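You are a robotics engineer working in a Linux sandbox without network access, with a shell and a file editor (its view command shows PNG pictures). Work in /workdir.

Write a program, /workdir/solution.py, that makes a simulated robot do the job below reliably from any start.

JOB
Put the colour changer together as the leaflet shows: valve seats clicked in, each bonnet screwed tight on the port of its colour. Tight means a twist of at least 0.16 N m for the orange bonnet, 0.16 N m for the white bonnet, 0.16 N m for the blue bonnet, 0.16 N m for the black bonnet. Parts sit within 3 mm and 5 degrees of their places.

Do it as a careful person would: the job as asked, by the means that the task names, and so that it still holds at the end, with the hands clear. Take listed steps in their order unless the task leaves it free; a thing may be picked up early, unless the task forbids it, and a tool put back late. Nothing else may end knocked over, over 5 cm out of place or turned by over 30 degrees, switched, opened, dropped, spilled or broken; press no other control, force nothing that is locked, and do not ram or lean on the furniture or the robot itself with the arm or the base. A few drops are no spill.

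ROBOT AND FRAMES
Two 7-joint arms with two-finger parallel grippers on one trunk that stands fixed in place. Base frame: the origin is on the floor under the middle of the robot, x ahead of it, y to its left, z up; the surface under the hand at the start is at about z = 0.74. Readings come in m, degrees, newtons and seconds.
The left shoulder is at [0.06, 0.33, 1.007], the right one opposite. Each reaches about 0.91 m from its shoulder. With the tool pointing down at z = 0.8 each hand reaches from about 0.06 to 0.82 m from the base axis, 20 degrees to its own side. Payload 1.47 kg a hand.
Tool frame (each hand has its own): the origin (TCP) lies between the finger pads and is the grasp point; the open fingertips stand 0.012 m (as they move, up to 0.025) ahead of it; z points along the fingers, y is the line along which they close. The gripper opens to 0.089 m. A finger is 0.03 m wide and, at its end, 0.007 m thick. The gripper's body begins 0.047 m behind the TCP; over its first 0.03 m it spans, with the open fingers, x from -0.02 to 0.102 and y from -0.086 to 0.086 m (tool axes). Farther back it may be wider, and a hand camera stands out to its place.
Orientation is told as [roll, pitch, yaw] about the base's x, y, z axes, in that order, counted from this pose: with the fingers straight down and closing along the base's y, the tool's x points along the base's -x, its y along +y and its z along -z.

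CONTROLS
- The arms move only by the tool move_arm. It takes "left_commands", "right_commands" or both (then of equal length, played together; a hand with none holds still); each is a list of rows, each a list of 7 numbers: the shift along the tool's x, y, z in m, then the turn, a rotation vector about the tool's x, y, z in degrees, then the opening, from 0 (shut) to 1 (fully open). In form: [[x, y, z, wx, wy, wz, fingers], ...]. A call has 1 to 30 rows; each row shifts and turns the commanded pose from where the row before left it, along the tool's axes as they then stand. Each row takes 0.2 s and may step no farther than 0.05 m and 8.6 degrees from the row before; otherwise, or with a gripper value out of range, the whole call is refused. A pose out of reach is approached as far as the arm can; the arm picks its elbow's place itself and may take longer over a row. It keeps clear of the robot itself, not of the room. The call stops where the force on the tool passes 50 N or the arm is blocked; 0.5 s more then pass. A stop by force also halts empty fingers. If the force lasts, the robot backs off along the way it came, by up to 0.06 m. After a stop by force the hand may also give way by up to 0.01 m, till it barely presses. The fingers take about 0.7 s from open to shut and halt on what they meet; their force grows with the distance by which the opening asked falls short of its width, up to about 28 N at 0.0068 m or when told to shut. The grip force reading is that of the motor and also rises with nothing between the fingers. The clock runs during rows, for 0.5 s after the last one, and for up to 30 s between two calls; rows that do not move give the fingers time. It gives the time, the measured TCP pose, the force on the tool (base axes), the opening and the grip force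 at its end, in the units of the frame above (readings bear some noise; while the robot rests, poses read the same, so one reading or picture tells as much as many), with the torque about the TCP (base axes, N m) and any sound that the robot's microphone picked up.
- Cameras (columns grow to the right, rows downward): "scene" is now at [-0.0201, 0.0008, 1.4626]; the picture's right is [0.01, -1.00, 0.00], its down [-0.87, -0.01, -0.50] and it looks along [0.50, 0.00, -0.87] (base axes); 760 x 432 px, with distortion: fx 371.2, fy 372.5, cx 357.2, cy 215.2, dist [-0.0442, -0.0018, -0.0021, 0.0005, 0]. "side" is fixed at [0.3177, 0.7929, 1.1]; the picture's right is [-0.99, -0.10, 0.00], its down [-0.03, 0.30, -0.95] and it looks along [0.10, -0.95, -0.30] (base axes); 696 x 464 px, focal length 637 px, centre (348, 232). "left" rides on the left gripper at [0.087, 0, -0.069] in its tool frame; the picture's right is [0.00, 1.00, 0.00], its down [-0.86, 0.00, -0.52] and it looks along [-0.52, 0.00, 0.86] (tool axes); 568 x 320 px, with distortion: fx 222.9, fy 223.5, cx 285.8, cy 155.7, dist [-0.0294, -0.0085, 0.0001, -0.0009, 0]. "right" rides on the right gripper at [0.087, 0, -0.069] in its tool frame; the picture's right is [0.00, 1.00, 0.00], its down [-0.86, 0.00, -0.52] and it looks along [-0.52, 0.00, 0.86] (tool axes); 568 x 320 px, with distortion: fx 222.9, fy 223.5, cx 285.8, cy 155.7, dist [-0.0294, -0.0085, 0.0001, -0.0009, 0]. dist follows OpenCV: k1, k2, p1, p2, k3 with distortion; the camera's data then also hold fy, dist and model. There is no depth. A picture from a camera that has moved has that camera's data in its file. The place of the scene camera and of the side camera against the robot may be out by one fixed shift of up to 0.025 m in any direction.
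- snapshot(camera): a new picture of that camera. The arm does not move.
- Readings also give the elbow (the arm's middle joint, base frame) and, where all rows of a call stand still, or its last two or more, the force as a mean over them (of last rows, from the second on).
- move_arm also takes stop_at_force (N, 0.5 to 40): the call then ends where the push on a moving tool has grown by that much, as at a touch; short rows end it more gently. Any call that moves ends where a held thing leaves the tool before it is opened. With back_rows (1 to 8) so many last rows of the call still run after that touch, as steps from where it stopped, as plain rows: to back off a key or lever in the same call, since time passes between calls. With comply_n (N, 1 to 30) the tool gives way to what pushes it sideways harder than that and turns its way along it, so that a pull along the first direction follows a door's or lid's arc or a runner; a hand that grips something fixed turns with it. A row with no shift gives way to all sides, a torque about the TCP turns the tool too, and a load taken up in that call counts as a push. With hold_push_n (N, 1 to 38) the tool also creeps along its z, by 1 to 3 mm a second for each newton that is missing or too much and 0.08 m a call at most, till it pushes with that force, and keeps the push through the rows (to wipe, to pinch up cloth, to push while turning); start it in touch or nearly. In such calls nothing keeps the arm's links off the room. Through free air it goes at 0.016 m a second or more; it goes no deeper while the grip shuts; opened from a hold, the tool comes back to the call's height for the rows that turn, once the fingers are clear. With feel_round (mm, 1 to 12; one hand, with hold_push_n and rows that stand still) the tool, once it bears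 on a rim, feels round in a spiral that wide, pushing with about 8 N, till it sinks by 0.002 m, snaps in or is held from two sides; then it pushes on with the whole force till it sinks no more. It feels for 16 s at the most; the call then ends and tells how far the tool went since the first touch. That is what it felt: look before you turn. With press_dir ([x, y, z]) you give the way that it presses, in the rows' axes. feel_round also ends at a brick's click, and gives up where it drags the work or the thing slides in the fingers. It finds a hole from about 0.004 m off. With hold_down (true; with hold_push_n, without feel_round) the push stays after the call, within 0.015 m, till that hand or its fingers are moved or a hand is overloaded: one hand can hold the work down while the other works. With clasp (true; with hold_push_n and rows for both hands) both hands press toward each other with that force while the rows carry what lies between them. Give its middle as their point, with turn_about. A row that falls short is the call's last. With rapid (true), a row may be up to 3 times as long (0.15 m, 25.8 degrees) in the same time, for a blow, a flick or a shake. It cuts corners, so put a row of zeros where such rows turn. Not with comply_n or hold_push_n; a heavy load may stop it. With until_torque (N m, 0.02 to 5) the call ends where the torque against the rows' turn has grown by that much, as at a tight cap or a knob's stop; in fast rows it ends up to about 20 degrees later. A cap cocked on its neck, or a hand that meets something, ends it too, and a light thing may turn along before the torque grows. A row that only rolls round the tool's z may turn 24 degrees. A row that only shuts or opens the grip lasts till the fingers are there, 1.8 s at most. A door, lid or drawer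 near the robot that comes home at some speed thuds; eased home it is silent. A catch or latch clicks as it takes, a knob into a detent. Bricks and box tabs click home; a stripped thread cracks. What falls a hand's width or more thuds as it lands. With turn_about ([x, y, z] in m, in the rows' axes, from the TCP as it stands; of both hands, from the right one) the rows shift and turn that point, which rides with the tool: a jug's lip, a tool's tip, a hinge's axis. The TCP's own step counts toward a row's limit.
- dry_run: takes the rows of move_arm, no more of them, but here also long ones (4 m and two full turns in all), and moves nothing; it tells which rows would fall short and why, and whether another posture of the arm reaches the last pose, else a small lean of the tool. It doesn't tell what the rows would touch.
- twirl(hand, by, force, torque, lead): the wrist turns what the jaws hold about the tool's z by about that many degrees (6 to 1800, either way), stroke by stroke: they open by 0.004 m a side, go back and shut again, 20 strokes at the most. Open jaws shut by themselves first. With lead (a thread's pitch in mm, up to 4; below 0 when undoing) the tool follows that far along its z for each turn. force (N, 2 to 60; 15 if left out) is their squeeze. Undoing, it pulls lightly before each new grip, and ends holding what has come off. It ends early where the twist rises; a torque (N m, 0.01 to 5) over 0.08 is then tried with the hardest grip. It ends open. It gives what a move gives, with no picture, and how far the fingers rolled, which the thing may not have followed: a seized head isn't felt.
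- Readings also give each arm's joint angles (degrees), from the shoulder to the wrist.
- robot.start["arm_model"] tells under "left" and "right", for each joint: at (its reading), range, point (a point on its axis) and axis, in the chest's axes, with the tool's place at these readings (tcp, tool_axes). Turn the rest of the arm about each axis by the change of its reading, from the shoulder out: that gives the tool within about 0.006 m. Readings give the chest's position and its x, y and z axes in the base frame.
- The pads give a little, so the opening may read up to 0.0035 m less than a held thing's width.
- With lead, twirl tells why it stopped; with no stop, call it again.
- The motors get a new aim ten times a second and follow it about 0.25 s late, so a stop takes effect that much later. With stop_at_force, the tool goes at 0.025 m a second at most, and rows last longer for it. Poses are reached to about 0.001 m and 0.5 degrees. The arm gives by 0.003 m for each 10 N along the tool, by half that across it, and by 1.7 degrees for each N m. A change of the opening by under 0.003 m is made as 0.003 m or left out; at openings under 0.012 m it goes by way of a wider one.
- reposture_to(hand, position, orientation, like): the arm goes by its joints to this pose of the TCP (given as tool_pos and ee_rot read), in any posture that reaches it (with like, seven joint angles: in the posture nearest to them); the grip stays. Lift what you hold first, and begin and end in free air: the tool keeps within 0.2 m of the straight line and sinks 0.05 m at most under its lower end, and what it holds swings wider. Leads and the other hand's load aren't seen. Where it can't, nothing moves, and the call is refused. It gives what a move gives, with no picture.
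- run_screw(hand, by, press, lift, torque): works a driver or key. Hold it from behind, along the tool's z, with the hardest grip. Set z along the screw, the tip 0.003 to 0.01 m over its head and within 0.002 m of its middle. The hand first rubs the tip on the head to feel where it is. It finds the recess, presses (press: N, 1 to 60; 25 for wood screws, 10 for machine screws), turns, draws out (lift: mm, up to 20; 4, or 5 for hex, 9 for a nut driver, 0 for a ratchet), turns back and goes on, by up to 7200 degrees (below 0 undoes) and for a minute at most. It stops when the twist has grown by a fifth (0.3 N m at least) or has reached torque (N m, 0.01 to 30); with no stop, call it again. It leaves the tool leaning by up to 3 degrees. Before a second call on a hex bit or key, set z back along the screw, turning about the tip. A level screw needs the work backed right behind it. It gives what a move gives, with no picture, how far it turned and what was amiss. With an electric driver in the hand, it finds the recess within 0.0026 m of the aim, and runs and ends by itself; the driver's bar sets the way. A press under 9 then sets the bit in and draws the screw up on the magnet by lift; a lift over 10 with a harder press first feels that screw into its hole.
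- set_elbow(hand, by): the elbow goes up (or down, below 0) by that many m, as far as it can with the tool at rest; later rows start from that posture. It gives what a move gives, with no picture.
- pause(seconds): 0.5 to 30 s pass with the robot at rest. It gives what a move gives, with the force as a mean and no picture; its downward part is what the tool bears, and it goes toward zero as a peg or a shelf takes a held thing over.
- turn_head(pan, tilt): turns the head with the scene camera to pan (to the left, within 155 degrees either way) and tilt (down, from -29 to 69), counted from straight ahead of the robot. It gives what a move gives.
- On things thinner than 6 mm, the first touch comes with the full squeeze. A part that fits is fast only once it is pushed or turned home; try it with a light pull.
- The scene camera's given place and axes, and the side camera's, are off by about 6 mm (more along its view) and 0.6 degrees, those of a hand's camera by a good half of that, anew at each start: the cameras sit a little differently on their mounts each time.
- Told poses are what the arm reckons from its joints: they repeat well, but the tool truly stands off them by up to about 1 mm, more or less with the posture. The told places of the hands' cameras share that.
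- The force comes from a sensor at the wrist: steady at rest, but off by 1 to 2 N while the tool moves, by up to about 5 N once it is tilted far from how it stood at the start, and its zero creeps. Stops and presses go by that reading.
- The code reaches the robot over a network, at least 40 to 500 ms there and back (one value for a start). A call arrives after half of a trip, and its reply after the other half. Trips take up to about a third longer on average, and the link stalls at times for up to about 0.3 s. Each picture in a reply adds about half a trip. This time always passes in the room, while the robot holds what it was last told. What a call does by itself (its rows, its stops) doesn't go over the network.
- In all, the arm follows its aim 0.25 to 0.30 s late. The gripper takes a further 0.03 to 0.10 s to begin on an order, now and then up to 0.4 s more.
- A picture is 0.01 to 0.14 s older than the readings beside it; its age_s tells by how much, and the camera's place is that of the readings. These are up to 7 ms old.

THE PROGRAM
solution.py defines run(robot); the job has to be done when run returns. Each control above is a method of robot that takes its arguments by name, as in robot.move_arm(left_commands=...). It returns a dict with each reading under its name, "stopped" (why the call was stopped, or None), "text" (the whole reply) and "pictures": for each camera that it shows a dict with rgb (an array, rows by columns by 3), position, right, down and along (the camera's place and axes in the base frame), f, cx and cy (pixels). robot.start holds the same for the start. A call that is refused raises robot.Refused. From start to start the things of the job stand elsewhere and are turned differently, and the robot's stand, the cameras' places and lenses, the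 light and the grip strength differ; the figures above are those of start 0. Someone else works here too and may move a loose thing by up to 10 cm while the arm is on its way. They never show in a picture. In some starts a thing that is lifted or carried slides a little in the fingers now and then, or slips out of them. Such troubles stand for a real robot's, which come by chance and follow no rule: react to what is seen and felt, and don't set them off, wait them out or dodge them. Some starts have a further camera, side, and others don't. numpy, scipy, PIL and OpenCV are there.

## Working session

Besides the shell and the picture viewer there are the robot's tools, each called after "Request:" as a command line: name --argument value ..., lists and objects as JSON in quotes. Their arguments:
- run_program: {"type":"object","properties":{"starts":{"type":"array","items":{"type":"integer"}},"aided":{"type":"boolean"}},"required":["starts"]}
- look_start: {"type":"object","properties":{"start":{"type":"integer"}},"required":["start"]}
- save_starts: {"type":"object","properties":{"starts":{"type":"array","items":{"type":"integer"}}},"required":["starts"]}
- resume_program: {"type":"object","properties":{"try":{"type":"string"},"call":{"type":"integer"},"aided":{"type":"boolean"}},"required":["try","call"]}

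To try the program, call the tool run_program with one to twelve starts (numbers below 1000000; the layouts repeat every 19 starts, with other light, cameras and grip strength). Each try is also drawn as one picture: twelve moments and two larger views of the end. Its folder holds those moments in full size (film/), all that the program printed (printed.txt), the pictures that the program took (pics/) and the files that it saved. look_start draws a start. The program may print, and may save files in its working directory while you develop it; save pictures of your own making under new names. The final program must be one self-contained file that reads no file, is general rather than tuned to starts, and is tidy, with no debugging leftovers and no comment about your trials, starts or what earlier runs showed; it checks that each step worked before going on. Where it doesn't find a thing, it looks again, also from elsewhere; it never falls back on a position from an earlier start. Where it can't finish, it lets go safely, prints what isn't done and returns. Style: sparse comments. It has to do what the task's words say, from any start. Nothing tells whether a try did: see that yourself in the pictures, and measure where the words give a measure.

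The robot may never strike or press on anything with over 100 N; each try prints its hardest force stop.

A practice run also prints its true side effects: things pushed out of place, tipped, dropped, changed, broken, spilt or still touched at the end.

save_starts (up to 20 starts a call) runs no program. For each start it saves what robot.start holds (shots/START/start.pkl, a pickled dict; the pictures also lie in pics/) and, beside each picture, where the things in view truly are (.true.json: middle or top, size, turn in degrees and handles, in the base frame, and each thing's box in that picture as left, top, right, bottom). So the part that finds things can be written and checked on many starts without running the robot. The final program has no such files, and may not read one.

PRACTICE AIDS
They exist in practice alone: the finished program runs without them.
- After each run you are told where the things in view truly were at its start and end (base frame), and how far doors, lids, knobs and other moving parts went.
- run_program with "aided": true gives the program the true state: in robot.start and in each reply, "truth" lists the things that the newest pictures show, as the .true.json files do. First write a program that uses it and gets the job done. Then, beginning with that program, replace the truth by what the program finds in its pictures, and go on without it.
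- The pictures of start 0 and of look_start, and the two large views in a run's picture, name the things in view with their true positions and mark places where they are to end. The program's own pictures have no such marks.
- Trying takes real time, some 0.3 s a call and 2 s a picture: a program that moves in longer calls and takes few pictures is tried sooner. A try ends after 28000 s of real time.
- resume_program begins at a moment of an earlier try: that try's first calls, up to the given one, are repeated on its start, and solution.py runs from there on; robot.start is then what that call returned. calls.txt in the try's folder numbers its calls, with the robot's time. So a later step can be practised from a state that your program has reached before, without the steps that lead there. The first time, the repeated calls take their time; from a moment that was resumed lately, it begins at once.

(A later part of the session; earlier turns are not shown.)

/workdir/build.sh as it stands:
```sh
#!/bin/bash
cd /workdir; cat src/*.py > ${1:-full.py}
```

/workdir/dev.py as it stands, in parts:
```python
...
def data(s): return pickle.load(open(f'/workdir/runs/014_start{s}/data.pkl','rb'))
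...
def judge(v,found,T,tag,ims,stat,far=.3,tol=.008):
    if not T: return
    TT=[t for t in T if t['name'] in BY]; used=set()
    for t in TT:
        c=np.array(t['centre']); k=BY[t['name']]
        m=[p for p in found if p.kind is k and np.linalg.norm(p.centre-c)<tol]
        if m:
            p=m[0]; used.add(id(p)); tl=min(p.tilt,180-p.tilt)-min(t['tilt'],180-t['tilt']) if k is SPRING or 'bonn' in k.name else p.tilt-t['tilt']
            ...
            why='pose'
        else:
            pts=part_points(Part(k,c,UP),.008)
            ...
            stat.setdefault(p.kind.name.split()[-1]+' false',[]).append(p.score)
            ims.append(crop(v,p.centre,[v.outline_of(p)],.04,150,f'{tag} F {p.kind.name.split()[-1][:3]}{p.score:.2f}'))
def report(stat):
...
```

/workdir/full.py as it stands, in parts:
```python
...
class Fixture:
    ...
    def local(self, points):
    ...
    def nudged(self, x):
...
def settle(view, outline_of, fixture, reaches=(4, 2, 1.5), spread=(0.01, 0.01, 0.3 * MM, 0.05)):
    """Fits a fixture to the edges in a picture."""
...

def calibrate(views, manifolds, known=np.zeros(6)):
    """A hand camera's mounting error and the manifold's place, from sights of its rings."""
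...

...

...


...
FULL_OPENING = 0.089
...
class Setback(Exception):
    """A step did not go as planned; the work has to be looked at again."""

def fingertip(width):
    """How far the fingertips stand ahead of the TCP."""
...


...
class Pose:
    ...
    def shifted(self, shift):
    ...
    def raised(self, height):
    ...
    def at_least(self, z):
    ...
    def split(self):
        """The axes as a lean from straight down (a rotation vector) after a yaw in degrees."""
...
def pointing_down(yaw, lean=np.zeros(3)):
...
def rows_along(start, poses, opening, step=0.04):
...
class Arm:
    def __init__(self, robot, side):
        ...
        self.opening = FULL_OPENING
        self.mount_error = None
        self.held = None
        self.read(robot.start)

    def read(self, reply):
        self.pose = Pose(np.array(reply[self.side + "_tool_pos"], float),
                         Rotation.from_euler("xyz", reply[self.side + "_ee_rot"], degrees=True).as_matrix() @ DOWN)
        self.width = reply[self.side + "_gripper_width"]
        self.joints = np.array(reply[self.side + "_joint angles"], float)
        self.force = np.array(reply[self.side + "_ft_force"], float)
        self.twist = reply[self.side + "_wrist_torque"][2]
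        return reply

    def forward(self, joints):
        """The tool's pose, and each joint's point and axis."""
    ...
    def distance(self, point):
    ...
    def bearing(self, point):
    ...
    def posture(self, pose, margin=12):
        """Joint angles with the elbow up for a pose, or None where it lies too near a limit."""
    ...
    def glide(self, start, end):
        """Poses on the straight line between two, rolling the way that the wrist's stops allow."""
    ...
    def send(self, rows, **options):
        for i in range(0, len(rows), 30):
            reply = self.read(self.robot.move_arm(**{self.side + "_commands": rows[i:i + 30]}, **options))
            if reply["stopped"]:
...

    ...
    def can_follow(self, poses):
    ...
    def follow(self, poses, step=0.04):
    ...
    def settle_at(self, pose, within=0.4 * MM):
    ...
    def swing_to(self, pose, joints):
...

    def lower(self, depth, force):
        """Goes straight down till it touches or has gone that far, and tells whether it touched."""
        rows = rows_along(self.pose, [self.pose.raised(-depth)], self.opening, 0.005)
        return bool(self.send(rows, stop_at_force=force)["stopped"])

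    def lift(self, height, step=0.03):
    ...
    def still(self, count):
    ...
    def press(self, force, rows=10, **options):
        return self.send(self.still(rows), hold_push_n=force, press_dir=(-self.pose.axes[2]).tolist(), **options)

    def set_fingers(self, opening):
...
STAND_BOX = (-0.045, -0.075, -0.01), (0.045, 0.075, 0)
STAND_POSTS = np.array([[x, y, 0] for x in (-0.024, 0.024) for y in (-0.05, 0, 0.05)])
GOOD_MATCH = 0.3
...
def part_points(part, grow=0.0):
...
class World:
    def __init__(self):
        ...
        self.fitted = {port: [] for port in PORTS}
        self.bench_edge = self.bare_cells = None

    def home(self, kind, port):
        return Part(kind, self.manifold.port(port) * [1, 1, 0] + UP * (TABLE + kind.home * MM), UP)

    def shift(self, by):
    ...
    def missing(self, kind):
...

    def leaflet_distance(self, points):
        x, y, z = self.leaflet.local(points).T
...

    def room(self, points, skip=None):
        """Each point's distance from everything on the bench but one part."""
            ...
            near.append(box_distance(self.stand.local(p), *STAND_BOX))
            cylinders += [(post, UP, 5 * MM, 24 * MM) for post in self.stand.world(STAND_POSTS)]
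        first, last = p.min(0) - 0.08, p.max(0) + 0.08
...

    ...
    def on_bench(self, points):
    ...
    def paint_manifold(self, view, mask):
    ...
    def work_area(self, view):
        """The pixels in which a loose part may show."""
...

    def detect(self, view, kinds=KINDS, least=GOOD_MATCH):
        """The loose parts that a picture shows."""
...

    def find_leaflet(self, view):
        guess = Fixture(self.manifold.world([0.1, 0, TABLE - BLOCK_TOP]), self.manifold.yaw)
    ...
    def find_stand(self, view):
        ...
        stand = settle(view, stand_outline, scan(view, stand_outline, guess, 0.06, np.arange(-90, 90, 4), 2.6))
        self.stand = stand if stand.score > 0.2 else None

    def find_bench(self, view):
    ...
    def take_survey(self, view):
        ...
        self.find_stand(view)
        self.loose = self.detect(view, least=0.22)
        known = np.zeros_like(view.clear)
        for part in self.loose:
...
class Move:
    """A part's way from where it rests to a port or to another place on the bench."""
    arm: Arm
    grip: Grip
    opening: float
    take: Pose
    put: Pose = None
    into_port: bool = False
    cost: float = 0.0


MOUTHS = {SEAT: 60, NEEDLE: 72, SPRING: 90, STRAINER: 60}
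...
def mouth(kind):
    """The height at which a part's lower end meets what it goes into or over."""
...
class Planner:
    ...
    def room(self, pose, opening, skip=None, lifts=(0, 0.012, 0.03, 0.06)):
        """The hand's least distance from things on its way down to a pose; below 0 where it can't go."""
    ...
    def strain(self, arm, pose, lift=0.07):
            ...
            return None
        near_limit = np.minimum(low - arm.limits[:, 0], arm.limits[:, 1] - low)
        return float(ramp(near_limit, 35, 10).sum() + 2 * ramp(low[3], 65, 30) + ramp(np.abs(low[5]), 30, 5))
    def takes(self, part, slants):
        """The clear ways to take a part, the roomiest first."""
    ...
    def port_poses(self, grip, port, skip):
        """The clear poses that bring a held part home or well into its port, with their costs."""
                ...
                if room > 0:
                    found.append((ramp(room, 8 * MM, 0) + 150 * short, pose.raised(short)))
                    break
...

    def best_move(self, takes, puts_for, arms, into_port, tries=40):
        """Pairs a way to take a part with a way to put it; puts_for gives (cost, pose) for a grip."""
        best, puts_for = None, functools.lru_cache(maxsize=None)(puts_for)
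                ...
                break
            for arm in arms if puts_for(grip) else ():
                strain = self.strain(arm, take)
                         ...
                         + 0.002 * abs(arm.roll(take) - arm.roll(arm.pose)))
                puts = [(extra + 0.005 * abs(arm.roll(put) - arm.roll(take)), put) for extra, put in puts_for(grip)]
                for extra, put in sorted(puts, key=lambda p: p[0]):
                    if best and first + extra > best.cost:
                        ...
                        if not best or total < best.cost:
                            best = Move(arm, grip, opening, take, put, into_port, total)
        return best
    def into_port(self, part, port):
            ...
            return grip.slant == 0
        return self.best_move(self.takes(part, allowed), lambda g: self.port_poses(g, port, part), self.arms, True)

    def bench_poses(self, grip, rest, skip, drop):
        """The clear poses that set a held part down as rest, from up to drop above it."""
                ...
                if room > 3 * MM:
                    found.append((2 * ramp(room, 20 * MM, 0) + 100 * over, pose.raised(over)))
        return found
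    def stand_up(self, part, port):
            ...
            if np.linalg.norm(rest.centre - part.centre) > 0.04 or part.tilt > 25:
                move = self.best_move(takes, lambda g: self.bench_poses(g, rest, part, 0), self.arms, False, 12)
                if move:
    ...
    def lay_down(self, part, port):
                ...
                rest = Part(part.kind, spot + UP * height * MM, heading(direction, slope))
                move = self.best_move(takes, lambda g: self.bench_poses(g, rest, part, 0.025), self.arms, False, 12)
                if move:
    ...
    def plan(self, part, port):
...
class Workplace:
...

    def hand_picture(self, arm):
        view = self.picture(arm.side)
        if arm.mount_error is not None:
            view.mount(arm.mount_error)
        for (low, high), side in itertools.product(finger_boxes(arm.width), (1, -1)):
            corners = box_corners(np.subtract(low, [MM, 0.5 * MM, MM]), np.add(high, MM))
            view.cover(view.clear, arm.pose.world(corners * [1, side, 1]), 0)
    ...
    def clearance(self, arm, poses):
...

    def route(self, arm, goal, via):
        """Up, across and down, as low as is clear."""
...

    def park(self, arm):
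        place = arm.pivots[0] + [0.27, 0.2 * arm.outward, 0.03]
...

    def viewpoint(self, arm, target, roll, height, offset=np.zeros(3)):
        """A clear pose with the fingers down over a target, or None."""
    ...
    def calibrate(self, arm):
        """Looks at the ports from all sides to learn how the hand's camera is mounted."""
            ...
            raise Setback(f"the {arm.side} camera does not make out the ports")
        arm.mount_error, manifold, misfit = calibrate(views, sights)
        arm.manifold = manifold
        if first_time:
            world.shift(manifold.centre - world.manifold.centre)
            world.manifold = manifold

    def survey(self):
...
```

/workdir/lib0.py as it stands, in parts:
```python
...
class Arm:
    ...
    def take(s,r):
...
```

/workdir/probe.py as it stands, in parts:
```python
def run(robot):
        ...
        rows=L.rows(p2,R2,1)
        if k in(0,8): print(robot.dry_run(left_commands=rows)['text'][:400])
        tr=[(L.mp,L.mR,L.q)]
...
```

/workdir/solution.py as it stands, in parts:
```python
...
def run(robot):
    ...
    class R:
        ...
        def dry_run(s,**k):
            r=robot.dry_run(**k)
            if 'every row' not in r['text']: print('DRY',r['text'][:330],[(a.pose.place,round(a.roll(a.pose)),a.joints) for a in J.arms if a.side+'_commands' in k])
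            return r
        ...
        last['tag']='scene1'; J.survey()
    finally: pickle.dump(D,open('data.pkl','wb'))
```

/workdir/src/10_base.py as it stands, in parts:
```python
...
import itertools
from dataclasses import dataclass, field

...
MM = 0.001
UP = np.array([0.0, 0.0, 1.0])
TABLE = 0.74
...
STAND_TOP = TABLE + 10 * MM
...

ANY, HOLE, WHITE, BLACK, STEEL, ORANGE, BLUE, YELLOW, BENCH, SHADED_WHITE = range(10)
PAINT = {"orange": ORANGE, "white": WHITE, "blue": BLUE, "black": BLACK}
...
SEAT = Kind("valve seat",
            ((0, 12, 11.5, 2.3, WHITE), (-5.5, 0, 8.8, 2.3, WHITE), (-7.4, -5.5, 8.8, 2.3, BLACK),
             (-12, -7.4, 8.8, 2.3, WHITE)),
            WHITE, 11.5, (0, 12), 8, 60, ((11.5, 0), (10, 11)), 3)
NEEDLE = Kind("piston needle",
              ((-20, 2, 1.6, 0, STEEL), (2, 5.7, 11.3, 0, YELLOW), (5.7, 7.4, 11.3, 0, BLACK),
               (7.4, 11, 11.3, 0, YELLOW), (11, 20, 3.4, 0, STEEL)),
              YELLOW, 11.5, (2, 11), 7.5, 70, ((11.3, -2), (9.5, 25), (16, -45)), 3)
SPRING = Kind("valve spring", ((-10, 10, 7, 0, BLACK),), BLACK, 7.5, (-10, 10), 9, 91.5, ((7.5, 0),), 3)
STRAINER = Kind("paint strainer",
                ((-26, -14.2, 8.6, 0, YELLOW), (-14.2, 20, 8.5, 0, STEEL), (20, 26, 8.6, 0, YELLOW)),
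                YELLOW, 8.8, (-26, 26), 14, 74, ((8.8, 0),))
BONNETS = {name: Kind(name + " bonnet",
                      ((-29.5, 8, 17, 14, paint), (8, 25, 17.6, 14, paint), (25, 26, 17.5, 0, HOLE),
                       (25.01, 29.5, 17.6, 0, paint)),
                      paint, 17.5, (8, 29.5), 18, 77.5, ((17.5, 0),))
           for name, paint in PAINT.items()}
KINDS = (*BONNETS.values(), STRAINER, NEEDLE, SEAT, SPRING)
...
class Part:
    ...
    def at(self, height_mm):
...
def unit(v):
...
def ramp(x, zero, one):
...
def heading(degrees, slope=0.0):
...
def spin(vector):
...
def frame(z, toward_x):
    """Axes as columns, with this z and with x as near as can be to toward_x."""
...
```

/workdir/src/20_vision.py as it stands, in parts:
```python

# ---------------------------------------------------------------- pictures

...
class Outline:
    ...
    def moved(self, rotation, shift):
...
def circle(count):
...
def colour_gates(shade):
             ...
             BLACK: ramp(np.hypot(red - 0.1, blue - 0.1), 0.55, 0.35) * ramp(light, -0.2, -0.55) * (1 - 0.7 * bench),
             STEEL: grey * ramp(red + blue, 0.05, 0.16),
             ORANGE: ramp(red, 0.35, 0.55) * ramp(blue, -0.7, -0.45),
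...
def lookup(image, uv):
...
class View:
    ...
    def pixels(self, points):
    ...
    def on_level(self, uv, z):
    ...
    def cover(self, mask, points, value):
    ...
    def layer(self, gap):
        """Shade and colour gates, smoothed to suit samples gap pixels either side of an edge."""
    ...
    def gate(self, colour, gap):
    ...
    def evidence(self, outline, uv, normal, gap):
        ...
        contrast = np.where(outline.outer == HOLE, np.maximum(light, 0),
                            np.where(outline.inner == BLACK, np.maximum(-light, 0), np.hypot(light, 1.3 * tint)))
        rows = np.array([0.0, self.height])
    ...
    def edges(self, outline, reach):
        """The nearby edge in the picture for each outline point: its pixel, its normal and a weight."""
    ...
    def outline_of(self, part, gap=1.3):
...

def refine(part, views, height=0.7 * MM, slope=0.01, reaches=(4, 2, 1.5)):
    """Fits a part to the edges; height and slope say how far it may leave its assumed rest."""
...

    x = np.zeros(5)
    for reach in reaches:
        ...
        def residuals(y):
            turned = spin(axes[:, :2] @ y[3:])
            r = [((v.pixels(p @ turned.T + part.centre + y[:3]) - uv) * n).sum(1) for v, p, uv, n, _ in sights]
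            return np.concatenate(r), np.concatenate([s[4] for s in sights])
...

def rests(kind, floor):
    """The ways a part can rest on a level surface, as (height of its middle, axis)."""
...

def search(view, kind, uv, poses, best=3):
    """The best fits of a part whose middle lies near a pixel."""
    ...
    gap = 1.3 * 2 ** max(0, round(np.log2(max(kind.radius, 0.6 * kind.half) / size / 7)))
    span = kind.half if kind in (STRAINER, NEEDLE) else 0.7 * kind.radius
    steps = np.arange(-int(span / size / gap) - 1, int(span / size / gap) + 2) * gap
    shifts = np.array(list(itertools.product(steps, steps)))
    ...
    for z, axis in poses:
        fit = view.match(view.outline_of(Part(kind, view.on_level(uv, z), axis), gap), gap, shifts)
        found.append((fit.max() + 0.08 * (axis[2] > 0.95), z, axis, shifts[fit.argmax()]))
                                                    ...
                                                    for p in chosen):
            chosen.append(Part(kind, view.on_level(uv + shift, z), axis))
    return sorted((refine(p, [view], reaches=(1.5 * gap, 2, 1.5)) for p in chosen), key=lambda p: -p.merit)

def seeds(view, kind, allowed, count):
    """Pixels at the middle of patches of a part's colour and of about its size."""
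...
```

View /workdir/v/b.png

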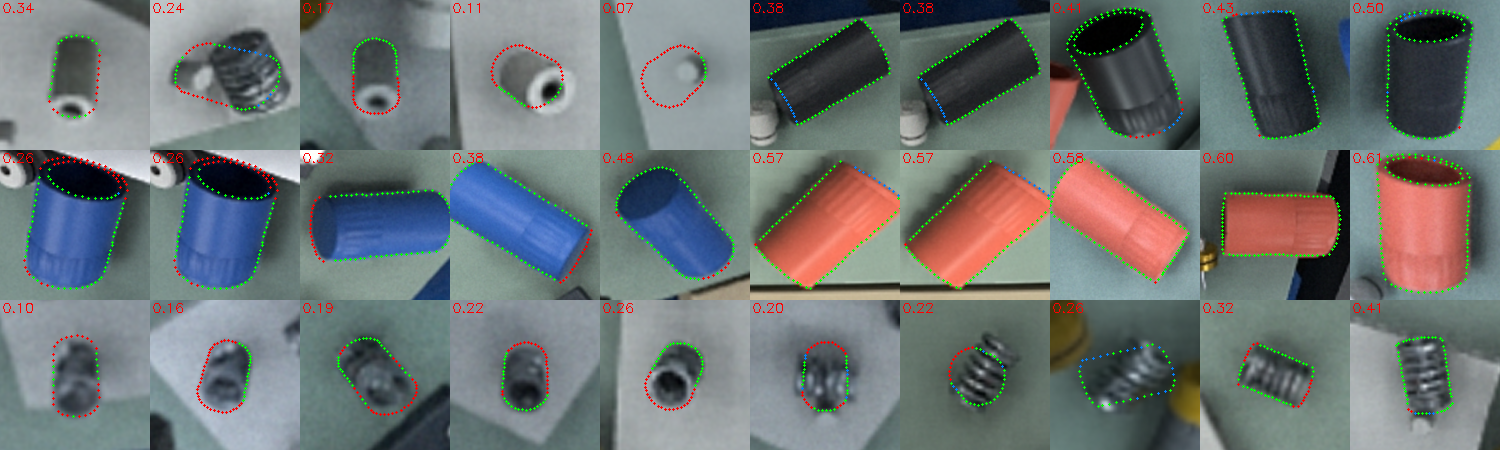

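```bash
cd /workdir; python3 - <<'EOF'
def sub(p,a,b,n=1):
    s=open(p).read(); assert a in s,(p,a); open(p,'w').write(s.replace(a,b) if n==0 else s.replace(a,b,n))
B,V,A,W,P='src/10_base.py','src/20_vision.py','src/40_arm.py','src/50_world.py','src/60_plan.py'
sub(B,"BENCH, SHADED_WHITE = range(10)","BENCH, SHADED_WHITE, COILS = range(11)")
sub(B,'((-10, 10, 7, 0, BLACK),), BLACK,','((-10, 10, 6.7, 0, COILS),), COILS,')
sub(V,"             STEEL: grey","             COILS: ramp(np.hypot(red - 0.1, blue - 0.1), 0.55, 0.35) * ramp(light, 0.1, -0.3) * (1 - 0.8 * bench),\n             STEEL: grey")
sub(V,'''np.where(outline.inner == BLACK, np.maximum(-light, 0), np.hypot(light, 1.3 * tint)))''','''np.where(np.isin(outline.inner, (BLACK, COILS)), np.maximum(-light, 0),
                                     np.hypot(light, 1.3 * tint)))''')
# refine with general priors
s=open(V).read(); a=s.index("def refine("); b=s.index("    x = np.zeros(5)")
s=s[:a]+'''def refine(part, views, reaches=(4, 2, 1.5), free=0.0, grip_axes=None):
    """Fits a part to the edges. It keeps its rest unless free is 1, or stays between the pads of a grip."""
    if grip_axes is None:
        ways, axes = np.eye(3), frame(part.axis, UP)
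        slope = 0.01 + 0.3 * free
        spread = [0.01, 0.01, (0.7 + 10 * free) * MM, slope if abs(part.axis[2]) > 0.95 else 0.3, slope]
    else:
        ways, axes = grip_axes, frame(part.axis, grip_axes[:, 1])
        spread = [2 * MM, 0.7 * MM, 2 * MM, 0.08, 0.005]

    def posed(x):
        return Part(part.kind, part.centre + ways @ x[:3], spin(axes[:, :2] @ x[3:]) @ part.axis, 0.0, part.sunk_to)

'''+s[b:]
s=s.replace("p @ turned.T + part.centre + y[:3]) - uv) * n).sum(1) for v, p, uv, n, _ in sights]","p @ turned.T + part.centre + ways @ y[:3]) - uv) * n).sum(1)\n                 for v, p, uv, n, _ in sights]")
s=s.replace("def search(view, kind, uv, poses, best=3):","def search(view, kind, uv, poses, span=0.0, sunk_to=0.0, best=3):")
s=s.replace("    span = kind.half if kind in (STRAINER, NEEDLE) else 0.7 * kind.radius\n","    span = max(span, kind.half if kind in (STRAINER, NEEDLE) else 0.7 * kind.radius)\n")
s=s.replace("view.outline_of(Part(kind, view.on_level(uv, z), axis), gap)","view.outline_of(Part(kind, view.on_level(uv, z), axis, 0, sunk_to), gap)")
s=s.replace("chosen.append(Part(kind, view.on_level(uv + shift, z), axis))","chosen.append(Part(kind, view.on_level(uv + shift, z), axis, 0, sunk_to))")
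s=s.replace("refine(p, [view], reaches=(1.5 * gap, 2, 1.5))","refine(p, [view], (1.5 * gap, 2, 1.5))")
open(V,'w').write(s)

sub(A,'''    def lower(self, depth, force):
        """Goes straight down till it touches or has gone that far, and tells whether it touched."""
        rows = rows_along(self.pose, [self.pose.raised(-depth)], self.opening, 0.005)
        return bool(self.send(rows, stop_at_force=force)["stopped"])
''','''    def lower(self, goal, force, gently=0.0):
        """Goes down to a pose, the last stretch gently, and tells whether a touch stopped it."""
        near = goal.raised(min(gently, max(0.0, self.pose.place[2] - goal.place[2])))
        rows = rows_along(self.pose, [near], self.opening, 0.005) + rows_along(near, [goal], self.opening, 0.0015)
        return bool(self.send(rows, stop_at_force=force)["stopped"])
''')

# ---- world
s=open(W).read()
a=s.index("    def detect(self"); b=s.index("    def find_leaflet")
s=s[:a]+'''    def on_posts(self, view, kind):
        """Needles in the stand's sleeves, or springs on its pegs."""
        posts, rise, hidden = (SLEEVES, 22 * MM, 23 * MM) if kind is NEEDLE else (PEGS, 10 * MM, -1 * MM)
        found = []
        for post in self.stand.world(posts):
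            if lookup(view.clear, view.pixels(post[None] + UP * rise))[0]:
                part = refine(Part(kind, post + UP * rise, UP, sunk_to=STAND_TOP + hidden), [view])
                found += [part] * int(np.linalg.norm((part.centre - post)[:2]) < 6 * MM)
        return found

    def detect(self, view, wanted, least):
        """Up to so many parts of each kind that a picture shows besides the known ones, the surest first."""
        taken = np.zeros_like(view.clear)
        self.paint_manifold(view, taken)
        for part in self.loose:
            view.cover(taken, part_points(part), 1)
        allowed = self.work_area(view) * (1 - taken)
        candidates = []
        for kind, count in wanted.items():
            for uv in seeds(view, kind, allowed, count + 4):
                floors = self.floors(view.on_level(uv, TABLE + 0.02))
                candidates += search(view, kind, uv, [pose for floor in floors for pose in rests(kind, floor)])[:1]
            if self.stand and kind in (NEEDLE, SPRING):
                candidates += self.on_posts(view, kind)
        found = []
        for part in sorted(candidates, key=lambda p: -p.merit - 6 * p.kind.half):
            body = np.zeros_like(taken)
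            view.cover(body, part_points(part), 1)
            if (part.score > least - 0.1 * (part.sunk_to > 0) and (body * taken).sum() < 0.45 * body.sum()
                    and self.may_be_at(part) and sum(p.kind is part.kind for p in found) < wanted[part.kind]):
                taken = np.maximum(taken, body)
                found.append(part)
        return found

    def may_be_at(self, part):
        return (self.on_bench(part.centre) > -0.005 and self.room(part.centre[None])[0] > -2 * MM - (part.sunk_to > 0)
                and all(kind is not part.kind or np.linalg.norm(place - part.centre) > 0.012
                        for kind, place in self.phantoms))

    def track(self, view, part, span=0.013):
        """A known part's place in a close picture, or None where it doesn't show there."""
        turns = (0,) if abs(part.axis[2]) > 0.95 else (0, 0.25, -0.25)
        found = search(view, part.kind, view.pixels(part.centre),
                       [(part.centre[2], spin(UP * turn) @ part.axis) for turn in turns], span, part.sunk_to, 1)
        return found[0] if found and found[0].score > (0.13 if part.kind is SPRING else 0.2) else None

    def forget(self, part):
        self.loose = [p for p in self.loose if p is not part]
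        self.last_seen[part.kind] = part.centre

    def update(self, view, target):
        """Follows the stand and the target's neighbours in a close picture, and drops those that are gone."""
        if self.stand:
            stand = settle(view, stand_outline, self.stand, (6, 3, 2))
            if stand.score > GOOD_MATCH and lookup(view.clear, view.pixels(stand.world(STAND_POSTS))).sum() > 3:
                self.stand = stand
        for part in list(self.loose):
            if (part is not target and np.linalg.norm(part.centre - view.place) < 0.3
                    and lookup(view.clear, view.pixels(part_points(part, 4 * MM))).min() > 0.5):
                if lookup(view.gate(BENCH, 1.3), view.pixels(part_points(part, -3 * MM))).mean() > 0.75:
                    self.forget(part)
                elif np.linalg.norm(part.centre - target.centre) < 0.1:
                    seen = self.track(view, part)
                    if seen and seen.score > GOOD_MATCH:
                        part.centre, part.axis = seen.centre, seen.axis

'''+s[b:]
s=s.replace('''STAND_POSTS = np.array([[x, y, 0] for x in (-0.024, 0.024) for y in (-0.05, 0, 0.05)])''','''SLEEVES, PEGS = (np.array([[x, y, 0] for y in (-0.05, 0, 0.05)]) for x in (0.024, -0.024))
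STAND_POSTS = np.concatenate([SLEEVES, PEGS])''')
s=s.replace('''        self.bench_edge = self.bare_cells = None
''','''        self.bench_edge = self.bare_cells = None
        self.last_seen = {}
        self.phantoms = []      # (kind, place) of sightings that a closer look or a grasp disproved
''')
s=s.replace('''    def leaflet_distance''','''    def unfound(self, kind):
        return self.missing(kind) - sum(part.kind is kind for part in self.loose)

    def leaflet_distance''')
s=s.replace('''            cylinders += [(post, UP, 5 * MM, 24 * MM) for post in self.stand.world(STAND_POSTS)]''','''            cylinders += [(post, UP, 6 * MM, 24 * MM) for post in self.stand.world(SLEEVES)]
            cylinders += [(post, UP, 3.5 * MM, 10 * MM) for post in self.stand.world(PEGS)]''')
s=s.replace('''        self.stand = stand if stand.score > 0.2 else None
''','''        if stand.score < 0.2:
            return
        if self.stand:
            stand.yaw += np.pi * round((self.stand.yaw - stand.yaw) / np.pi)
            for part in self.loose:
                if part.sunk_to:
                    part.centre = stand.world(self.stand.local(part.centre))
            self.stand = stand
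        else:
            fits = []
            for self.stand in (stand, stand.nudged(np.array([0, 0, 0, np.pi]))):
                fits.append((sum(p.score for p in self.on_posts(view, NEEDLE)), self.stand))
            self.stand = max(fits, key=lambda fit: fit[0])[1]
''')
s=s.replace('''        self.loose = self.detect(view, least=0.22)
''','''        for part in list(self.loose):
            if lookup(view.gate(BENCH, 1.3), view.pixels(part_points(part, -3 * MM))).mean() > 0.85:
                self.forget(part)
        self.loose += self.detect(view, {kind: self.unfound(kind) for kind in KINDS if self.unfound(kind) > 0}, 0.22)
''')
open(W,'w').write(s)

sub(P,'''        near_limit = np.minimum''','''        pivots = arm.forward(low)[1]
        forearm = np.concatenate([np.linspace(pivots[3], pivots[4], 6), pivots[5:]])
        if self.world.room(forearm).min() < 0.06:
            return None
        near_limit = np.minimum''')

J='src/70_job.py'
s=open(J).read()
a=s.index("    def route("); b=s.index("    def park(")
s=s[:a]+'''    def route(self, arm, goal):
        """Up and across to over a goal, as low as is clear."""
        margin = 0.012 if arm.held else 0.022
        for detour in (0, 0.08, 0.16):
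            for z in np.arange(min(arm.pose.place[2], goal.place[2]), 1.12, 0.008):
                start, end = arm.pose.at_least(z), goal.at_least(z)
                poses = arm.glide(start, end)
                if detour:
                    middle = poses[len(poses) // 2].shifted(np.array([-detour, 0, 0]))
                    poses = arm.glide(start, middle) + arm.glide(middle, end)
                if self.clearance(arm, [start, end]) > margin and self.clearance(arm, poses) > margin:
                    return [start] + poses
        raise Setback(f"no clear way for the {arm.side} hand")

    def hover(self, arm, goal):
        """Brings a hand to a pose, or as low over it as is clear, with the other hand out of the way."""
        self.park(self.arms[arm is self.arms[0]])
        self.go(arm, goal)

    def go(self, arm, goal):
        poses = self.route(arm, goal)
        goal = poses[-1]
        if (arm.held or abs(arm.joints[2]) < 35) and arm.can_follow(poses):
            arm.follow(poses)
            return
        for z in np.arange(0.93, 1.1, 0.04):
            start, end = arm.posture(arm.pose.at_least(z), 0), arm.posture(goal.at_least(z), 0)
            if end is None:
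                break
            start = arm.joints if start is None else start
            swing = [arm.forward(start + (end - start) * t)[0] for t in np.linspace(0, 1, 15)]
            if self.clearance(arm, swing) > 0.03:
                arm.lift(max(0.0, z - arm.pose.place[2]))
                try:
                    arm.swing_to(goal.at_least(z), end)
                except self.robot.Refused:
                    break
                arm.follow([goal])
                return
        poses = self.route(arm, goal)
        if not arm.can_follow(poses):
            raise Setback(f"the {arm.side} arm can't get there")
        arm.follow(poses)

'''+s[b:]
a=s.index("    def viewpoint("); b=s.index("    def calibrate(")
s=s[:a]+'''    def viewpoint(self, arm, target, roll, height, aside):
        """A clear pose with the fingers down over a target, or aside toward the camera; None if there is none."""
        wanted = target + UP * height - aside * heading(arm.bearing(target) + roll)
        out = (wanted - arm.pivots[0]) * [1, 1, 0]
        reach = np.linalg.norm(out)
        place = wanted + out * (np.clip(reach, 0.22, 0.66) / reach - 1)
        for lift in (0, 0.02, 0.04):
            pose = Pose(place + UP * lift, pointing_down(arm.bearing(place) + roll))
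            if (np.linalg.norm(place - wanted) < 0.07 and self.clearance(arm, [pose]) > 0.023
                    and arm.posture(pose) is not None):
                return pose
        return None

    def look(self, arm, target, roll=None, height=0.1, aside=0.0):
        roll = arm.roll(arm.pose) if roll is None else roll
        arm.opening = FULL_OPENING
        if arm.width < FULL_OPENING - 0.01 and self.clearance(arm, [arm.pose]) < 0.01:
            arm.opening = arm.width
            arm.lift(0.06)
            arm.opening = FULL_OPENING
        for other in sorted([np.clip(roll, 25, 335), *range(30, 331, 30)], key=lambda r: abs(r - roll)):
            pose = self.viewpoint(arm, target, other, height, aside)
            if pose:
                self.hover(arm, pose)
                arm.send(arm.still(1))
                return self.hand_picture(arm)
        raise Setback(f"the {arm.side} hand can't look there")

'''+s[b:]
s=s.replace('''        if arm.mount_error is not None:
            return
        world, views''','''        if arm.mount_error is not None:
            self.world.manifold = arm.manifold
            return
        world, views''')
s=s.replace('''        arm.mount_error, manifold, misfit = calibrate(views, sights)
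        arm.manifold = manifold
        if first_time:
            world.shift(manifold.centre - world.manifold.centre)
            world.manifold = manifold
''','''        arm.mount_error, arm.manifold, misfit = calibrate(views, sights)
        if first_time:
            world.shift(arm.manifold.centre - world.manifold.centre)
        world.manifold = arm.manifold
''')
open(J,'w').write(s)
sub(A,"        self.mount_error = None\n","        self.mount_error = self.manifold = None\n")
EOF
cat > src/80_steps.py <<'EOF'


# ---------------------------------------------------------------- the job

STEPS = ([(kind, port) for kind in (SEAT, NEEDLE, SPRING) for port in ("orange", "white", "blue")]
         + [(STRAINER, "black")] + [(kind, port) for port, kind in BONNETS.items()])
THREAD_PITCH = 1.5 * MM
THREAD_LENGTH = 5 * MM
TIGHT = 0.225       # N m, with a margin over the 0.16 that is asked for


class Job(Workplace):
    def nearest_arm(self, point):
        return min(self.arms, key=lambda arm: abs(arm.distance(point) - 0.4) + 0.15 * (arm.pose.place[2] > 1.0)
                   + (arm.distance(point) > 0.7))

    def examine(self, arm, guess):
        """A part's pose from two opposite sides, however it rests; None where it isn't there."""
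        world, kind = self.world, guess.kind
        along = np.degrees(np.arctan2(guess.axis[1], guess.axis[0])) - arm.bearing(guess.centre)
        rolls = sorted(np.array([along, along + 180]) % 360, key=lambda r: abs(r - arm.roll(arm.pose)))
        views = [self.look(arm, guess.centre, roll, 0.085, 0.03) for roll in rolls]
        world.update(views[-1], guess)
        poses = [pose for floor in world.floors(guess.centre) for pose in rests(kind, floor)]
        options = [p for view in views for p in search(view, kind, view.pixels(guess.centre), poses, 0.013)]
        options += [Part(kind, p.centre, -p.axis) for p in options if abs(p.axis[2]) < 0.3]
        options = [refine(p, views) for p in options]
        best = max(options, key=lambda p: p.merit, default=None)
        if best is None or best.score < 0.22:
            return None
        if kind in BONNETS.values() and abs(best.axis[2]) < 0.3 and end_shade(best, views) < -0.1:
            best = refine(Part(kind, best.centre, -best.axis), views)
        return best

    def locate(self, arm, part, roll):
        """Makes sure of a part's pose with a hand's camera, and tells whether it is there."""
        self.calibrate(arm)
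        if part.tilt < 10:
            view = self.look(arm, part.centre, roll)
            self.world.update(view, part)
            seen = self.world.track(view, part)
            if not part.sunk_to and (seen is None or seen.score < GOOD_MATCH):
                seen = self.examine(arm, part)
        else:
            seen = self.examine(arm, part)
        if seen is None:
            self.world.forget(part)
            return False
        part.centre, part.axis, part.score = seen.centre, seen.axis, seen.score
        return True

    def look_for(self, kind, place, roll=None):
        """Looks round a place for a part, and tells whether it was found."""
        world, arm = self.world, self.nearest_arm(place)
        try:
            self.calibrate(arm)
            view = self.look(arm, place * [1, 1, 0] + UP * TABLE, roll, 0.15)
            for guess in world.detect(view, {kind: 2}, 0.2):
                if np.linalg.norm(guess.centre - view.place) < 0.42:
                    world.loose.append(guess)
                    if self.locate(self.nearest_arm(guess.centre), guess, None):
                        return True
                    world.phantoms.append((kind, guess.centre))
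        except Setback as trouble:
            print(f"While looking for a {kind.name}: {trouble}")
        return False

    def find(self, kind):
        """Searches where the part was last, then from the head, then all over the bench."""
        world = self.world
        last = world.last_seen.pop(kind, None)
        if last is not None and any(self.look_for(kind, last, roll) for roll in (120, 300)):
            return
        self.survey()
        if world.unfound(kind) <= 0:
            return
        cells = world.bare_cells
        cells = cells[np.argsort(np.linalg.norm(cells - (world.manifold.centre if last is None else last), axis=1))]
        while len(cells):
            if self.look_for(kind, cells[0]):
                return
            cells = cells[np.linalg.norm(cells - cells[0], axis=1) > 0.14]
        raise GiveUp(f"a {kind.name} is nowhere to be seen")

    def prepare(self, kind, port):
        """The next move for a part of this kind, checked from close by with the hand that is to make it."""
        world, checked = self.world, None
        for _ in range(8):
            for other in (kind, *KINDS):
                if world.unfound(other) > 0:
                    self.find(other)
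            parts = sorted((p for p in world.loose if p.kind is kind), key=lambda p: (
                not checked or p is not checked[1], np.linalg.norm(p.centre - world.manifold.port(port))))
            moves = (self.planner.plan(part, port) for part in parts)
            move = next(filter(None, moves), None)
            arm, part = (move.arm, move.part) if move else (self.nearest_arm(parts[0].centre), parts[0])
            if checked == (arm, part):
                if move:
                    return move
                break
            checked = (arm, part) if self.locate(arm, part, arm.roll(move.take) if move else None) else None
        raise Setback(f"no way to take the {kind.name}")

    def pick(self, move):
        arm, part = move.arm, move.part
        arm.opening = move.opening
        self.hover(arm, move.take)
        arm.settle_at(move.take.at_least(arm.pose.place[2]))
        if arm.lower(move.take, 5):
            raise Setback(f"the fingers met something on their way down to the {part.kind.name}")
        arm.settle_at(move.take, 0.8 * MM)
        arm.set_fingers(0)
        if not -4.5 * MM < arm.width - move.grip.width < 2 * MM:
            width = arm.width
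            arm.set_fingers(move.opening)
            raise Setback(f"the fingers shut to {width / MM:.0f} mm instead of on the {part.kind.name}")
        self.world.forget(part)
        arm.held = move.grip
        arm.lift(0.035 if part.sunk_to else 0.015, 0.01)

    def check_grip(self, arm):
        """Looks at the held part, and takes over its place in the fingers where it has moved."""
        grip, pose = arm.held, arm.pose
        expected = grip.part(pose)
        seen = refine(expected, [self.hand_picture(arm)], (6, 3, 2, 1.5), grip_axes=pose.axes)
        ends = np.array([[-1], [1]]) * grip.kind.half / MM
        if seen.score > 0.25 and np.linalg.norm(seen.at(ends) - expected.at(ends), axis=1).max() > 2.5 * MM:
            arm.held = replace(grip, centre=(seen.centre - pose.place) @ pose.axes, axis=seen.axis @ pose.axes)

    def let_go(self, arm, gap=3.5 * MM):
        arm.set_fingers(arm.held.width + 2 * gap)
        arm.lift(0.06, 0.015)

    def set_down(self, arm, put, drop=0.0):
        grip = arm.held
        self.hover(arm, put)
        arm.settle_at(put.at_least(arm.pose.place[2]))
        touched = arm.lower(put.raised(0 if drop else -3 * MM), 3, 0.01)
        if touched and arm.pose.place[2] > put.place[2] + 6 * MM:
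            arm.lift(0.03)
            raise Setback(f"something is in the way of the {grip.kind.name}")
        self.let_go(arm, 4 * MM)
        self.world.loose.append(grip.part(put.raised(-drop)))

    def feel_top(self, arm, kind, port, force=0):
        """How far a part's top stands over its fitted height, after a push with the shut fingertips."""
        top = self.world.home(kind, port).at(kind.half / MM) + UP * fingertip(0)
        rolls = sorted([np.clip(arm.roll(arm.pose), 25, 335), *range(30, 331, 15)],
                       key=lambda r: abs(r - arm.roll(arm.pose)))
        poses = (Pose(top, pointing_down(arm.bearing(top) + roll)) for roll in rolls)
        pose = next((p for p in poses if self.planner.room(p.raised(0.004), 0) > 0 and arm.posture(p) is not None), None)
        if pose is None:
            raise Setback(f"the {arm.side} hand can't reach the {port} port from above")
        arm.set_fingers(0)
        self.hover(arm, pose.raised(0.02))
        arm.settle_at(pose.at_least(arm.pose.place[2]))
        if arm.lower(pose.raised(-4 * MM), 3, 0.016) and force:
            arm.press(force, 15)
        height = arm.pose.place[2] - top[2]
        arm.lift(0.06)
        return height

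    def enter(self, move, port):
        """Brings the held part into or over its port; tells its height over home and whether it snapped."""
        arm, kind = move.arm, move.grip.kind
        home = self.world.home(kind, port)
        entry = mouth(kind) - home.at(-kind.half / MM)[2]
        enough = move.short + (2 * MM if kind in MOUTHS else THREAD_LENGTH + 2.5 * MM)
        in_front = self.world.manifold.axes @ [-0.075, 0, 0]
        self.hover(arm, move.put.shifted(in_front + UP * (arm.pose.place[2] - move.put.place[2])))
        for _ in range(3):
            self.check_grip(arm)
            goal = arm.held.pose(home, move.put.axes[:, 1])
            self.hover(arm, goal.raised(entry))
            arm.settle_at(goal.at_least(arm.pose.place[2]))
            arm.lower(goal.raised(move.short or -1.5 * MM), 4, entry + 6 * MM - move.short)
            snapped = False
            for _ in range(2):
                before = arm.pose.place[2] - goal.place[2]
                if before < enough and kind is not SEAT:
                    break
                reply = arm.press(25 if kind is SEAT and not move.short else 8, feel_round=5)
                snapped = "snap" in str(reply.get("heard"))
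                if kind is SEAT or arm.pose.place[2] - goal.place[2] > before - 1.5 * MM:
                    break
            height = arm.pose.place[2] - goal.place[2]
            if height < enough or (kind is SEAT and height < entry - 3.5 * MM):
                return height, snapped
            arm.lift(0.04)
        raise Setback(f"the {kind.name} does not go into the {port} port")

    def put_in(self, move, port):
        arm, kind = move.arm, move.grip.kind
        height, snapped = self.enter(move, port)
        self.world.last_seen[kind] = self.world.manifold.port(port)
        if kind not in MOUTHS:
            self.screw_on(arm, kind, port, height)
        else:
            self.let_go(arm)
        if kind is SEAT and not (snapped and abs(height) < 2 * MM):
            height = self.feel_top(arm, kind, port, 38)
        elif kind not in MOUTHS or move.grip.slant or abs(height) > 2 * MM:
            height = self.feel_top(arm, kind, port)
        if abs(height) > 2.2 * MM:
            raise Setback(f"the {kind.name} stands {height / MM:.0f} mm off its height on the {port} port")
        self.world.fitted[port].append(kind)

    def regrip(self, arm, place, roll):
        """Lets go of a bonnet on its thread, rolls the wrist and takes it again."""
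        arm.set_fingers(0.045)
        goal = Pose(place, pointing_down(arm.bearing(place) + roll))
        arm.follow(arm.glide(arm.pose, goal))
        arm.settle_at(goal)
        arm.set_fingers(0)
        if abs(arm.width - 0.034) > 4 * MM:
            raise Setback("the bonnet is no longer between the fingers")

    def screw_on(self, arm, kind, port, height):
        place = arm.held.pose(self.world.home(kind, port), arm.pose.axes[:, 1]).place
        place[:2] = arm.held.part(arm.pose).centre[:2]
        turned = 0.0
        while turned < 5 * 360:
            self.regrip(arm, place + UP * max(0.0, height - THREAD_PITCH * turned / 360), 330)
            zero, start = arm.twist, arm.roll(arm.pose)
            reply = arm.send([[0, 0, THREAD_PITCH / 36 + 0.02 * MM, 0, 0, 10, 0]] * 27, until_torque=0.1)
            turned += start - arm.roll(arm.pose)
            if reply["stopped"]:
                for _ in range(10):
                    arm.send([[0, 0, 0, 0, 0, 3, 0]] + arm.still(2))
                    if arm.twist - zero > TIGHT:
                        break
                if arm.twist - zero > TIGHT:
                    break
        arm.set_fingers(0.045)
        arm.lift(0.06, 0.015)

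    def recover(self, move):
        """Leaves both hands empty and clear of the work."""
        for arm in self.arms:
            if arm.held:
                try:
                    self.set_down(arm, move.take)
                    self.world.loose[-1].sunk_to = move.part.sunk_to
                except Setback:
                    arm.set_fingers(move.opening)
            if arm.pose.place[2] < 1.0:
                arm.opening = max(arm.opening, arm.width)
                arm.lift(0.06)

    def fit(self, kind, port):
        for _ in range(10):
            move = None
            try:
                move = self.prepare(kind, port)
                self.pick(move)
                if move.into_port:
                    self.put_in(move, port)
                    return
                self.check_grip(move.arm)
                rest = move.grip.part(move.put)
                self.set_down(move.arm, move.arm.held.pose(rest, move.put.axes[:, 1]), move.short)
            except Setback as trouble:
                print(f"Setback with the {kind.name} for the {port} port: {trouble}")
                if move and move.part not in self.world.loose and not move.arm.held:
                    self.world.last_seen[kind] = move.grip.part(move.arm.pose).centre
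                self.recover(move)
        raise GiveUp(f"the {kind.name} could not be fitted")

    def assemble(self):
        self.survey()
        for kind, port in STEPS:
            self.fit(kind, port)


def run(robot):
    job = Job(robot)
    try:
        job.assemble()
        print("The colour changer is put together.")
    except (GiveUp, Setback, robot.Refused) as trouble:
        left = [f"{kind.name} ({port} port)" for kind, port in STEPS if kind not in job.world.fitted[port]]
        print(f"Stopped: {trouble}. Not done: {', '.join(left)}.")
    for arm in job.arms:
        job.park(arm)
EOF
python3 - <<'EOF'
def sub(p,a,b,n=1):
    s=open(p).read(); assert a in s,(p,a); open(p,'w').write(s.replace(a,b) if n==0 else s.replace(a,b,n))
B,V,A,W,P=['/workdir/'+x for x in ('src/10_base.py','src/20_vision.py','src/40_arm.py','src/50_world.py','src/60_plan.py')]
sub(B,"import dataclass, field","import dataclass, replace")
sub(A,'''def fingertip(width)''','''class GiveUp(Exception):
    """The job can't be finished."""


def fingertip(width)''')
sub(V,"def rests(kind, floor):",'''def end_shade(part, views):
    """How much lighter a lying part's upper end is than its lower, each seen from its own side."""
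    shades = []
    for sign in (1, -1):
        end = part.centre + sign * part.kind.half * part.axis
        view = max(views, key=lambda v: sign * unit(v.place - end) @ part.axis)
        if sign * unit(view.place - end) @ part.axis < 0.2:
            return 0.0
        patch = end + 6 * MM * circle(8) @ frame(part.axis, UP).T
        shades.append(np.median(lookup(view.layer(1.3)[0], view.pixels(patch))))
    return shades[0] - shades[1]


def rests(kind, floor):''')
sub(P,'''    arm: Arm
    grip: Grip
    opening: float
    take: Pose
    put: Pose = None
    into_port: bool = False
    cost: float = 0.0
''','''    part: Part
    arm: Arm
    grip: Grip
    opening: float
    take: Pose
    put: Pose
    short: float        # how far over its final place the part is let go
    into_port: bool
    cost: float
''')
sub(P,"found.append((ramp(room, 8 * MM, 0) + 150 * short, pose.raised(short)))","found.append((ramp(room, 8 * MM, 0) + 150 * short, pose.raised(short), short))")
sub(P,"found.append((2 * ramp(room, 20 * MM, 0) + 100 * over, pose.raised(over)))","found.append((2 * ramp(room, 20 * MM, 0) + 100 * over, pose.raised(over), over))")
sub(P,"def best_move(self, takes, puts_for, arms, into_port, tries=40):","def best_move(self, part, takes, puts_for, into_port, tries=40):")
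sub(P,"puts_for gives (cost, pose) for a grip","puts_for gives (cost, pose, short) for a grip")
sub(P,"for arm in arms if puts_for(grip) else ():","for arm in self.arms if puts_for(grip) else ():")
sub(P,'''                puts = [(extra + 0.005 * abs(arm.roll(put) - arm.roll(take)), put) for extra, put in puts_for(grip)]
                for extra, put in sorted''','''                puts = [(extra + 0.005 * abs(arm.roll(put) - arm.roll(take)), put, short)
                        for extra, put, short in puts_for(grip)]
                for extra, put, short in sorted''')
sub(P,"Move(arm, grip, opening, take, put, into_port, total)","Move(part, arm, grip, opening, take, put, short, into_port, total)")
sub(P,"self.best_move(self.takes(part, allowed), lambda g: self.port_poses(g, port, part), self.arms, True)","self.best_move(part, self.takes(part, allowed), lambda g: self.port_poses(g, port, part), True)")
sub(P,"self.best_move(takes, lambda g: self.bench_poses(g, rest, part, 0), self.arms, False, 12)","self.best_move(part, takes, lambda g: self.bench_poses(g, rest, part, 0), False, 12)")
sub(P,"self.best_move(takes, lambda g: self.bench_poses(g, rest, part, 0.025), self.arms, False, 12)","self.best_move(part, takes, lambda g: self.bench_poses(g, rest, part, 0.025), False, 12)")
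EOF
cat > logw.py <<'EOF'


# ======== dev wrapper (not part of the solution)
import pickle,time,traceback,sys
np.set_printoptions(precision=1,suppress=True,linewidth=200)
_run=run
def run(robot):
    D=[]; LOG=open('log.txt','w'); st={'t':0,'job':None,'truth':None}
    def log(*a): print(f"{st['t']:.0f}",*a,file=LOG,flush=True)
    def caller(): return '/'.join(f.name for f in traceback.extract_stack()[:-2] if hasattr(Job,f.name) and f.name not in('assemble','fit','picture','hand_picture','hover','go'))
    class R:
        def __getattr__(s,n): return getattr(robot,n)
        def snapshot(s,camera):
            r=robot.snapshot(camera=camera); J=st['job']; a=[x for x in J.arms if x.side==camera]; pic=dict(r['pictures'][camera])
            pic['rgb']=cv2.imencode('.png',pic['rgb'])[1]; st['truth']=r.get('truth')
            D.append(dict(cam=camera,tag=caller(),t=st['t'],pic=pic,truth=r.get('truth'),world=pickle.dumps(wstate(J.world)),
              **(dict(p=a[0].pose.place,R=a[0].pose.axes,w=a[0].width,err=a[0].mount_error,held=a[0].held and (a[0].held.kind.name,a[0].held.centre,a[0].held.axis)) if a else {})))
            log(f'PIC{len(D)-1}',caller()); return r
        def move_arm(s,**k):
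            r=robot.move_arm(**k); st['t']=r['time_s']; side='left' if 'left_commands' in k else 'right'
            o={a:b for a,b in k.items() if 'commands' not in a and a!='press_dir'}
            if o or r['stopped'] or r.get('heard'):
                x=[f'{kk[-22:]}={v}' for kk,v in r.items() if 'touch' in kk or 'reach' in kk or 'felt' in kk or 'feel' in kk]
                log(' ',caller().split('/')[-1],side[0],*[f'{a[:5]}={b}' for a,b in o.items()],np.array(r[side+'_tool_pos'])*1000,'F',np.array(r[side+'_ft_force']),'tz',r[side+'_wrist_torque'][2],'w',r[side+'_gripper_width'],str(r['stopped'] or '')[:110],r.get('heard') or '',*x)
            return r
        def dry_run(s,**k):
            r=robot.dry_run(**k)
            if 'every row' not in r['text']: log('DRY',r['text'][:200])
            return r
        def reposture_to(s,**k):
            log('REPOSTURE',k['hand'])
            try: return robot.reposture_to(**k)
            except robot.Refused as e: log('REF',e); raise
    def wstate(W):
        f=lambda x: x and (x.centre,x.yaw)
        return dict(manifold=f(W.manifold),leaflet=f(W.leaflet),stand=f(W.stand),edge=W.bench_edge,loose=[(p.kind.name,p.centre,p.axis,p.sunk_to) for p in W.loose],fitted={k:[x.name for x in v] for k,v in W.fitted.items()})
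    def terr(p):
        T=[t for t in st['truth'] or [] if t['name']==p.kind.name]
        if not T: return ''
        t=min(T,key=lambda t:np.linalg.norm(t['centre']-p.centre)); return f"err {(p.centre-t['centre'])*1000} tilt {p.tilt:.0f}/{t['tilt']}"
    def desc(x):
        if isinstance(x,Part): return f'<{x.kind.name} {x.centre*1000} t{x.tilt:.0f} s{x.score:.2f} {terr(x)}>'
        if isinstance(x,Move): return f'<move {x.arm.side} sl{x.grip.slant} L{int(x.grip.lengthwise)} op{x.opening*1000:.0f} port{int(x.into_port)} short{x.short*1000:.0f} c{x.cost:.1f} roll {x.arm.roll(x.take):.0f}>{x.arm.roll(x.put):.0f} put{x.put.place*1000} {desc(x.part)}>'
        if isinstance(x,Kind): return x.name
        if isinstance(x,(tuple,list)): return ' '.join(map(desc,x))
        if isinstance(x,(float,np.floating)): return f'{x:.4f}'
        return str(x) if isinstance(x,(str,bool,type(None))) else ''
    def wrap(obj,name,after=None):
        f=getattr(obj,name)
        def g(*a,**k):
            try: r=f(*a,**k)
            except Exception as e: log('EXC',name,repr(e)); raise
            log(name,after(r,*a) if after else desc(r)); return r
        setattr(obj,name,g)
    init=Job.__init__
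    def ini(s,r): init(s,r); st['job']=s
    Job.__init__=ini
    for n in ('prepare','examine','enter','feel_top'): wrap(Job,n)
    wrap(Job,'fit',lambda r,s,k,p:f'DONE {k.name} {p}')
    wrap(Job,'survey',lambda r,s:' '.join(f'{p.kind.name.split()[-1][:3]}{p.score:.2f}' for p in s.world.loose)+f' {s.world.manifold.centre*1000}')
    wrap(Job,'check_grip',lambda r,s,a:desc(a.held.part(a.pose)))
    wrap(World,'detect')
    wrap(World,'forget',lambda r,s,p:desc(p)+caller())
    wrap(sys.modules[__name__] if __name__ in sys.modules and hasattr(sys.modules[__name__],'end_shade') else type('x',(),{'end_shade':0}),'end_shade')
    try: _run(R())
    except Exception: traceback.print_exc(file=sys.stdout); log(traceback.format_exc())
    finally:
        log('END cpu',time.process_time()); pickle.dump(D,open('data.pkl','wb'))
EOF
python3 t9.py | grep -E 'bare|spring'; ./build.sh; cat full.py logw.py > solution.py; python3 -c "import solution"; python3 t8.py 2
```

```text
bare 111 [-0.51 -0.32 -0.22 -0.1  -0.06] [0. 0. 0.]
valve spring 117 [0.14 0.28 0.35 0.45 0.55] [1.  2.1 3.5]
valve spring lying 45 [0.2  0.29 0.36 0.43 0.54] [1.5 3.8 8.7]
2 [0.538 0.11 ] l0(2) l0(1) r0(2) l0(1) l0(1) l0(1) l0(1) l0(1) l0(1) r0(0) r55(1)l0(1) r-90(4)r55(1)l0(0) l-90(2)r55(1)r0(0) r-45(1)r0(0) 7s worst 1.9
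```

```bash
cd /workdir
cat > mk.sh <<'EOF'
#!/bin/bash
cd /workdir; ./build.sh; cat full.py logw.py > solution.py; python3 -m pyflakes full.py 2>/dev/null; python3 -c "import solution"
EOF
chmod +x mk.sh; ./mk.sh
```

```text
(no output)
```

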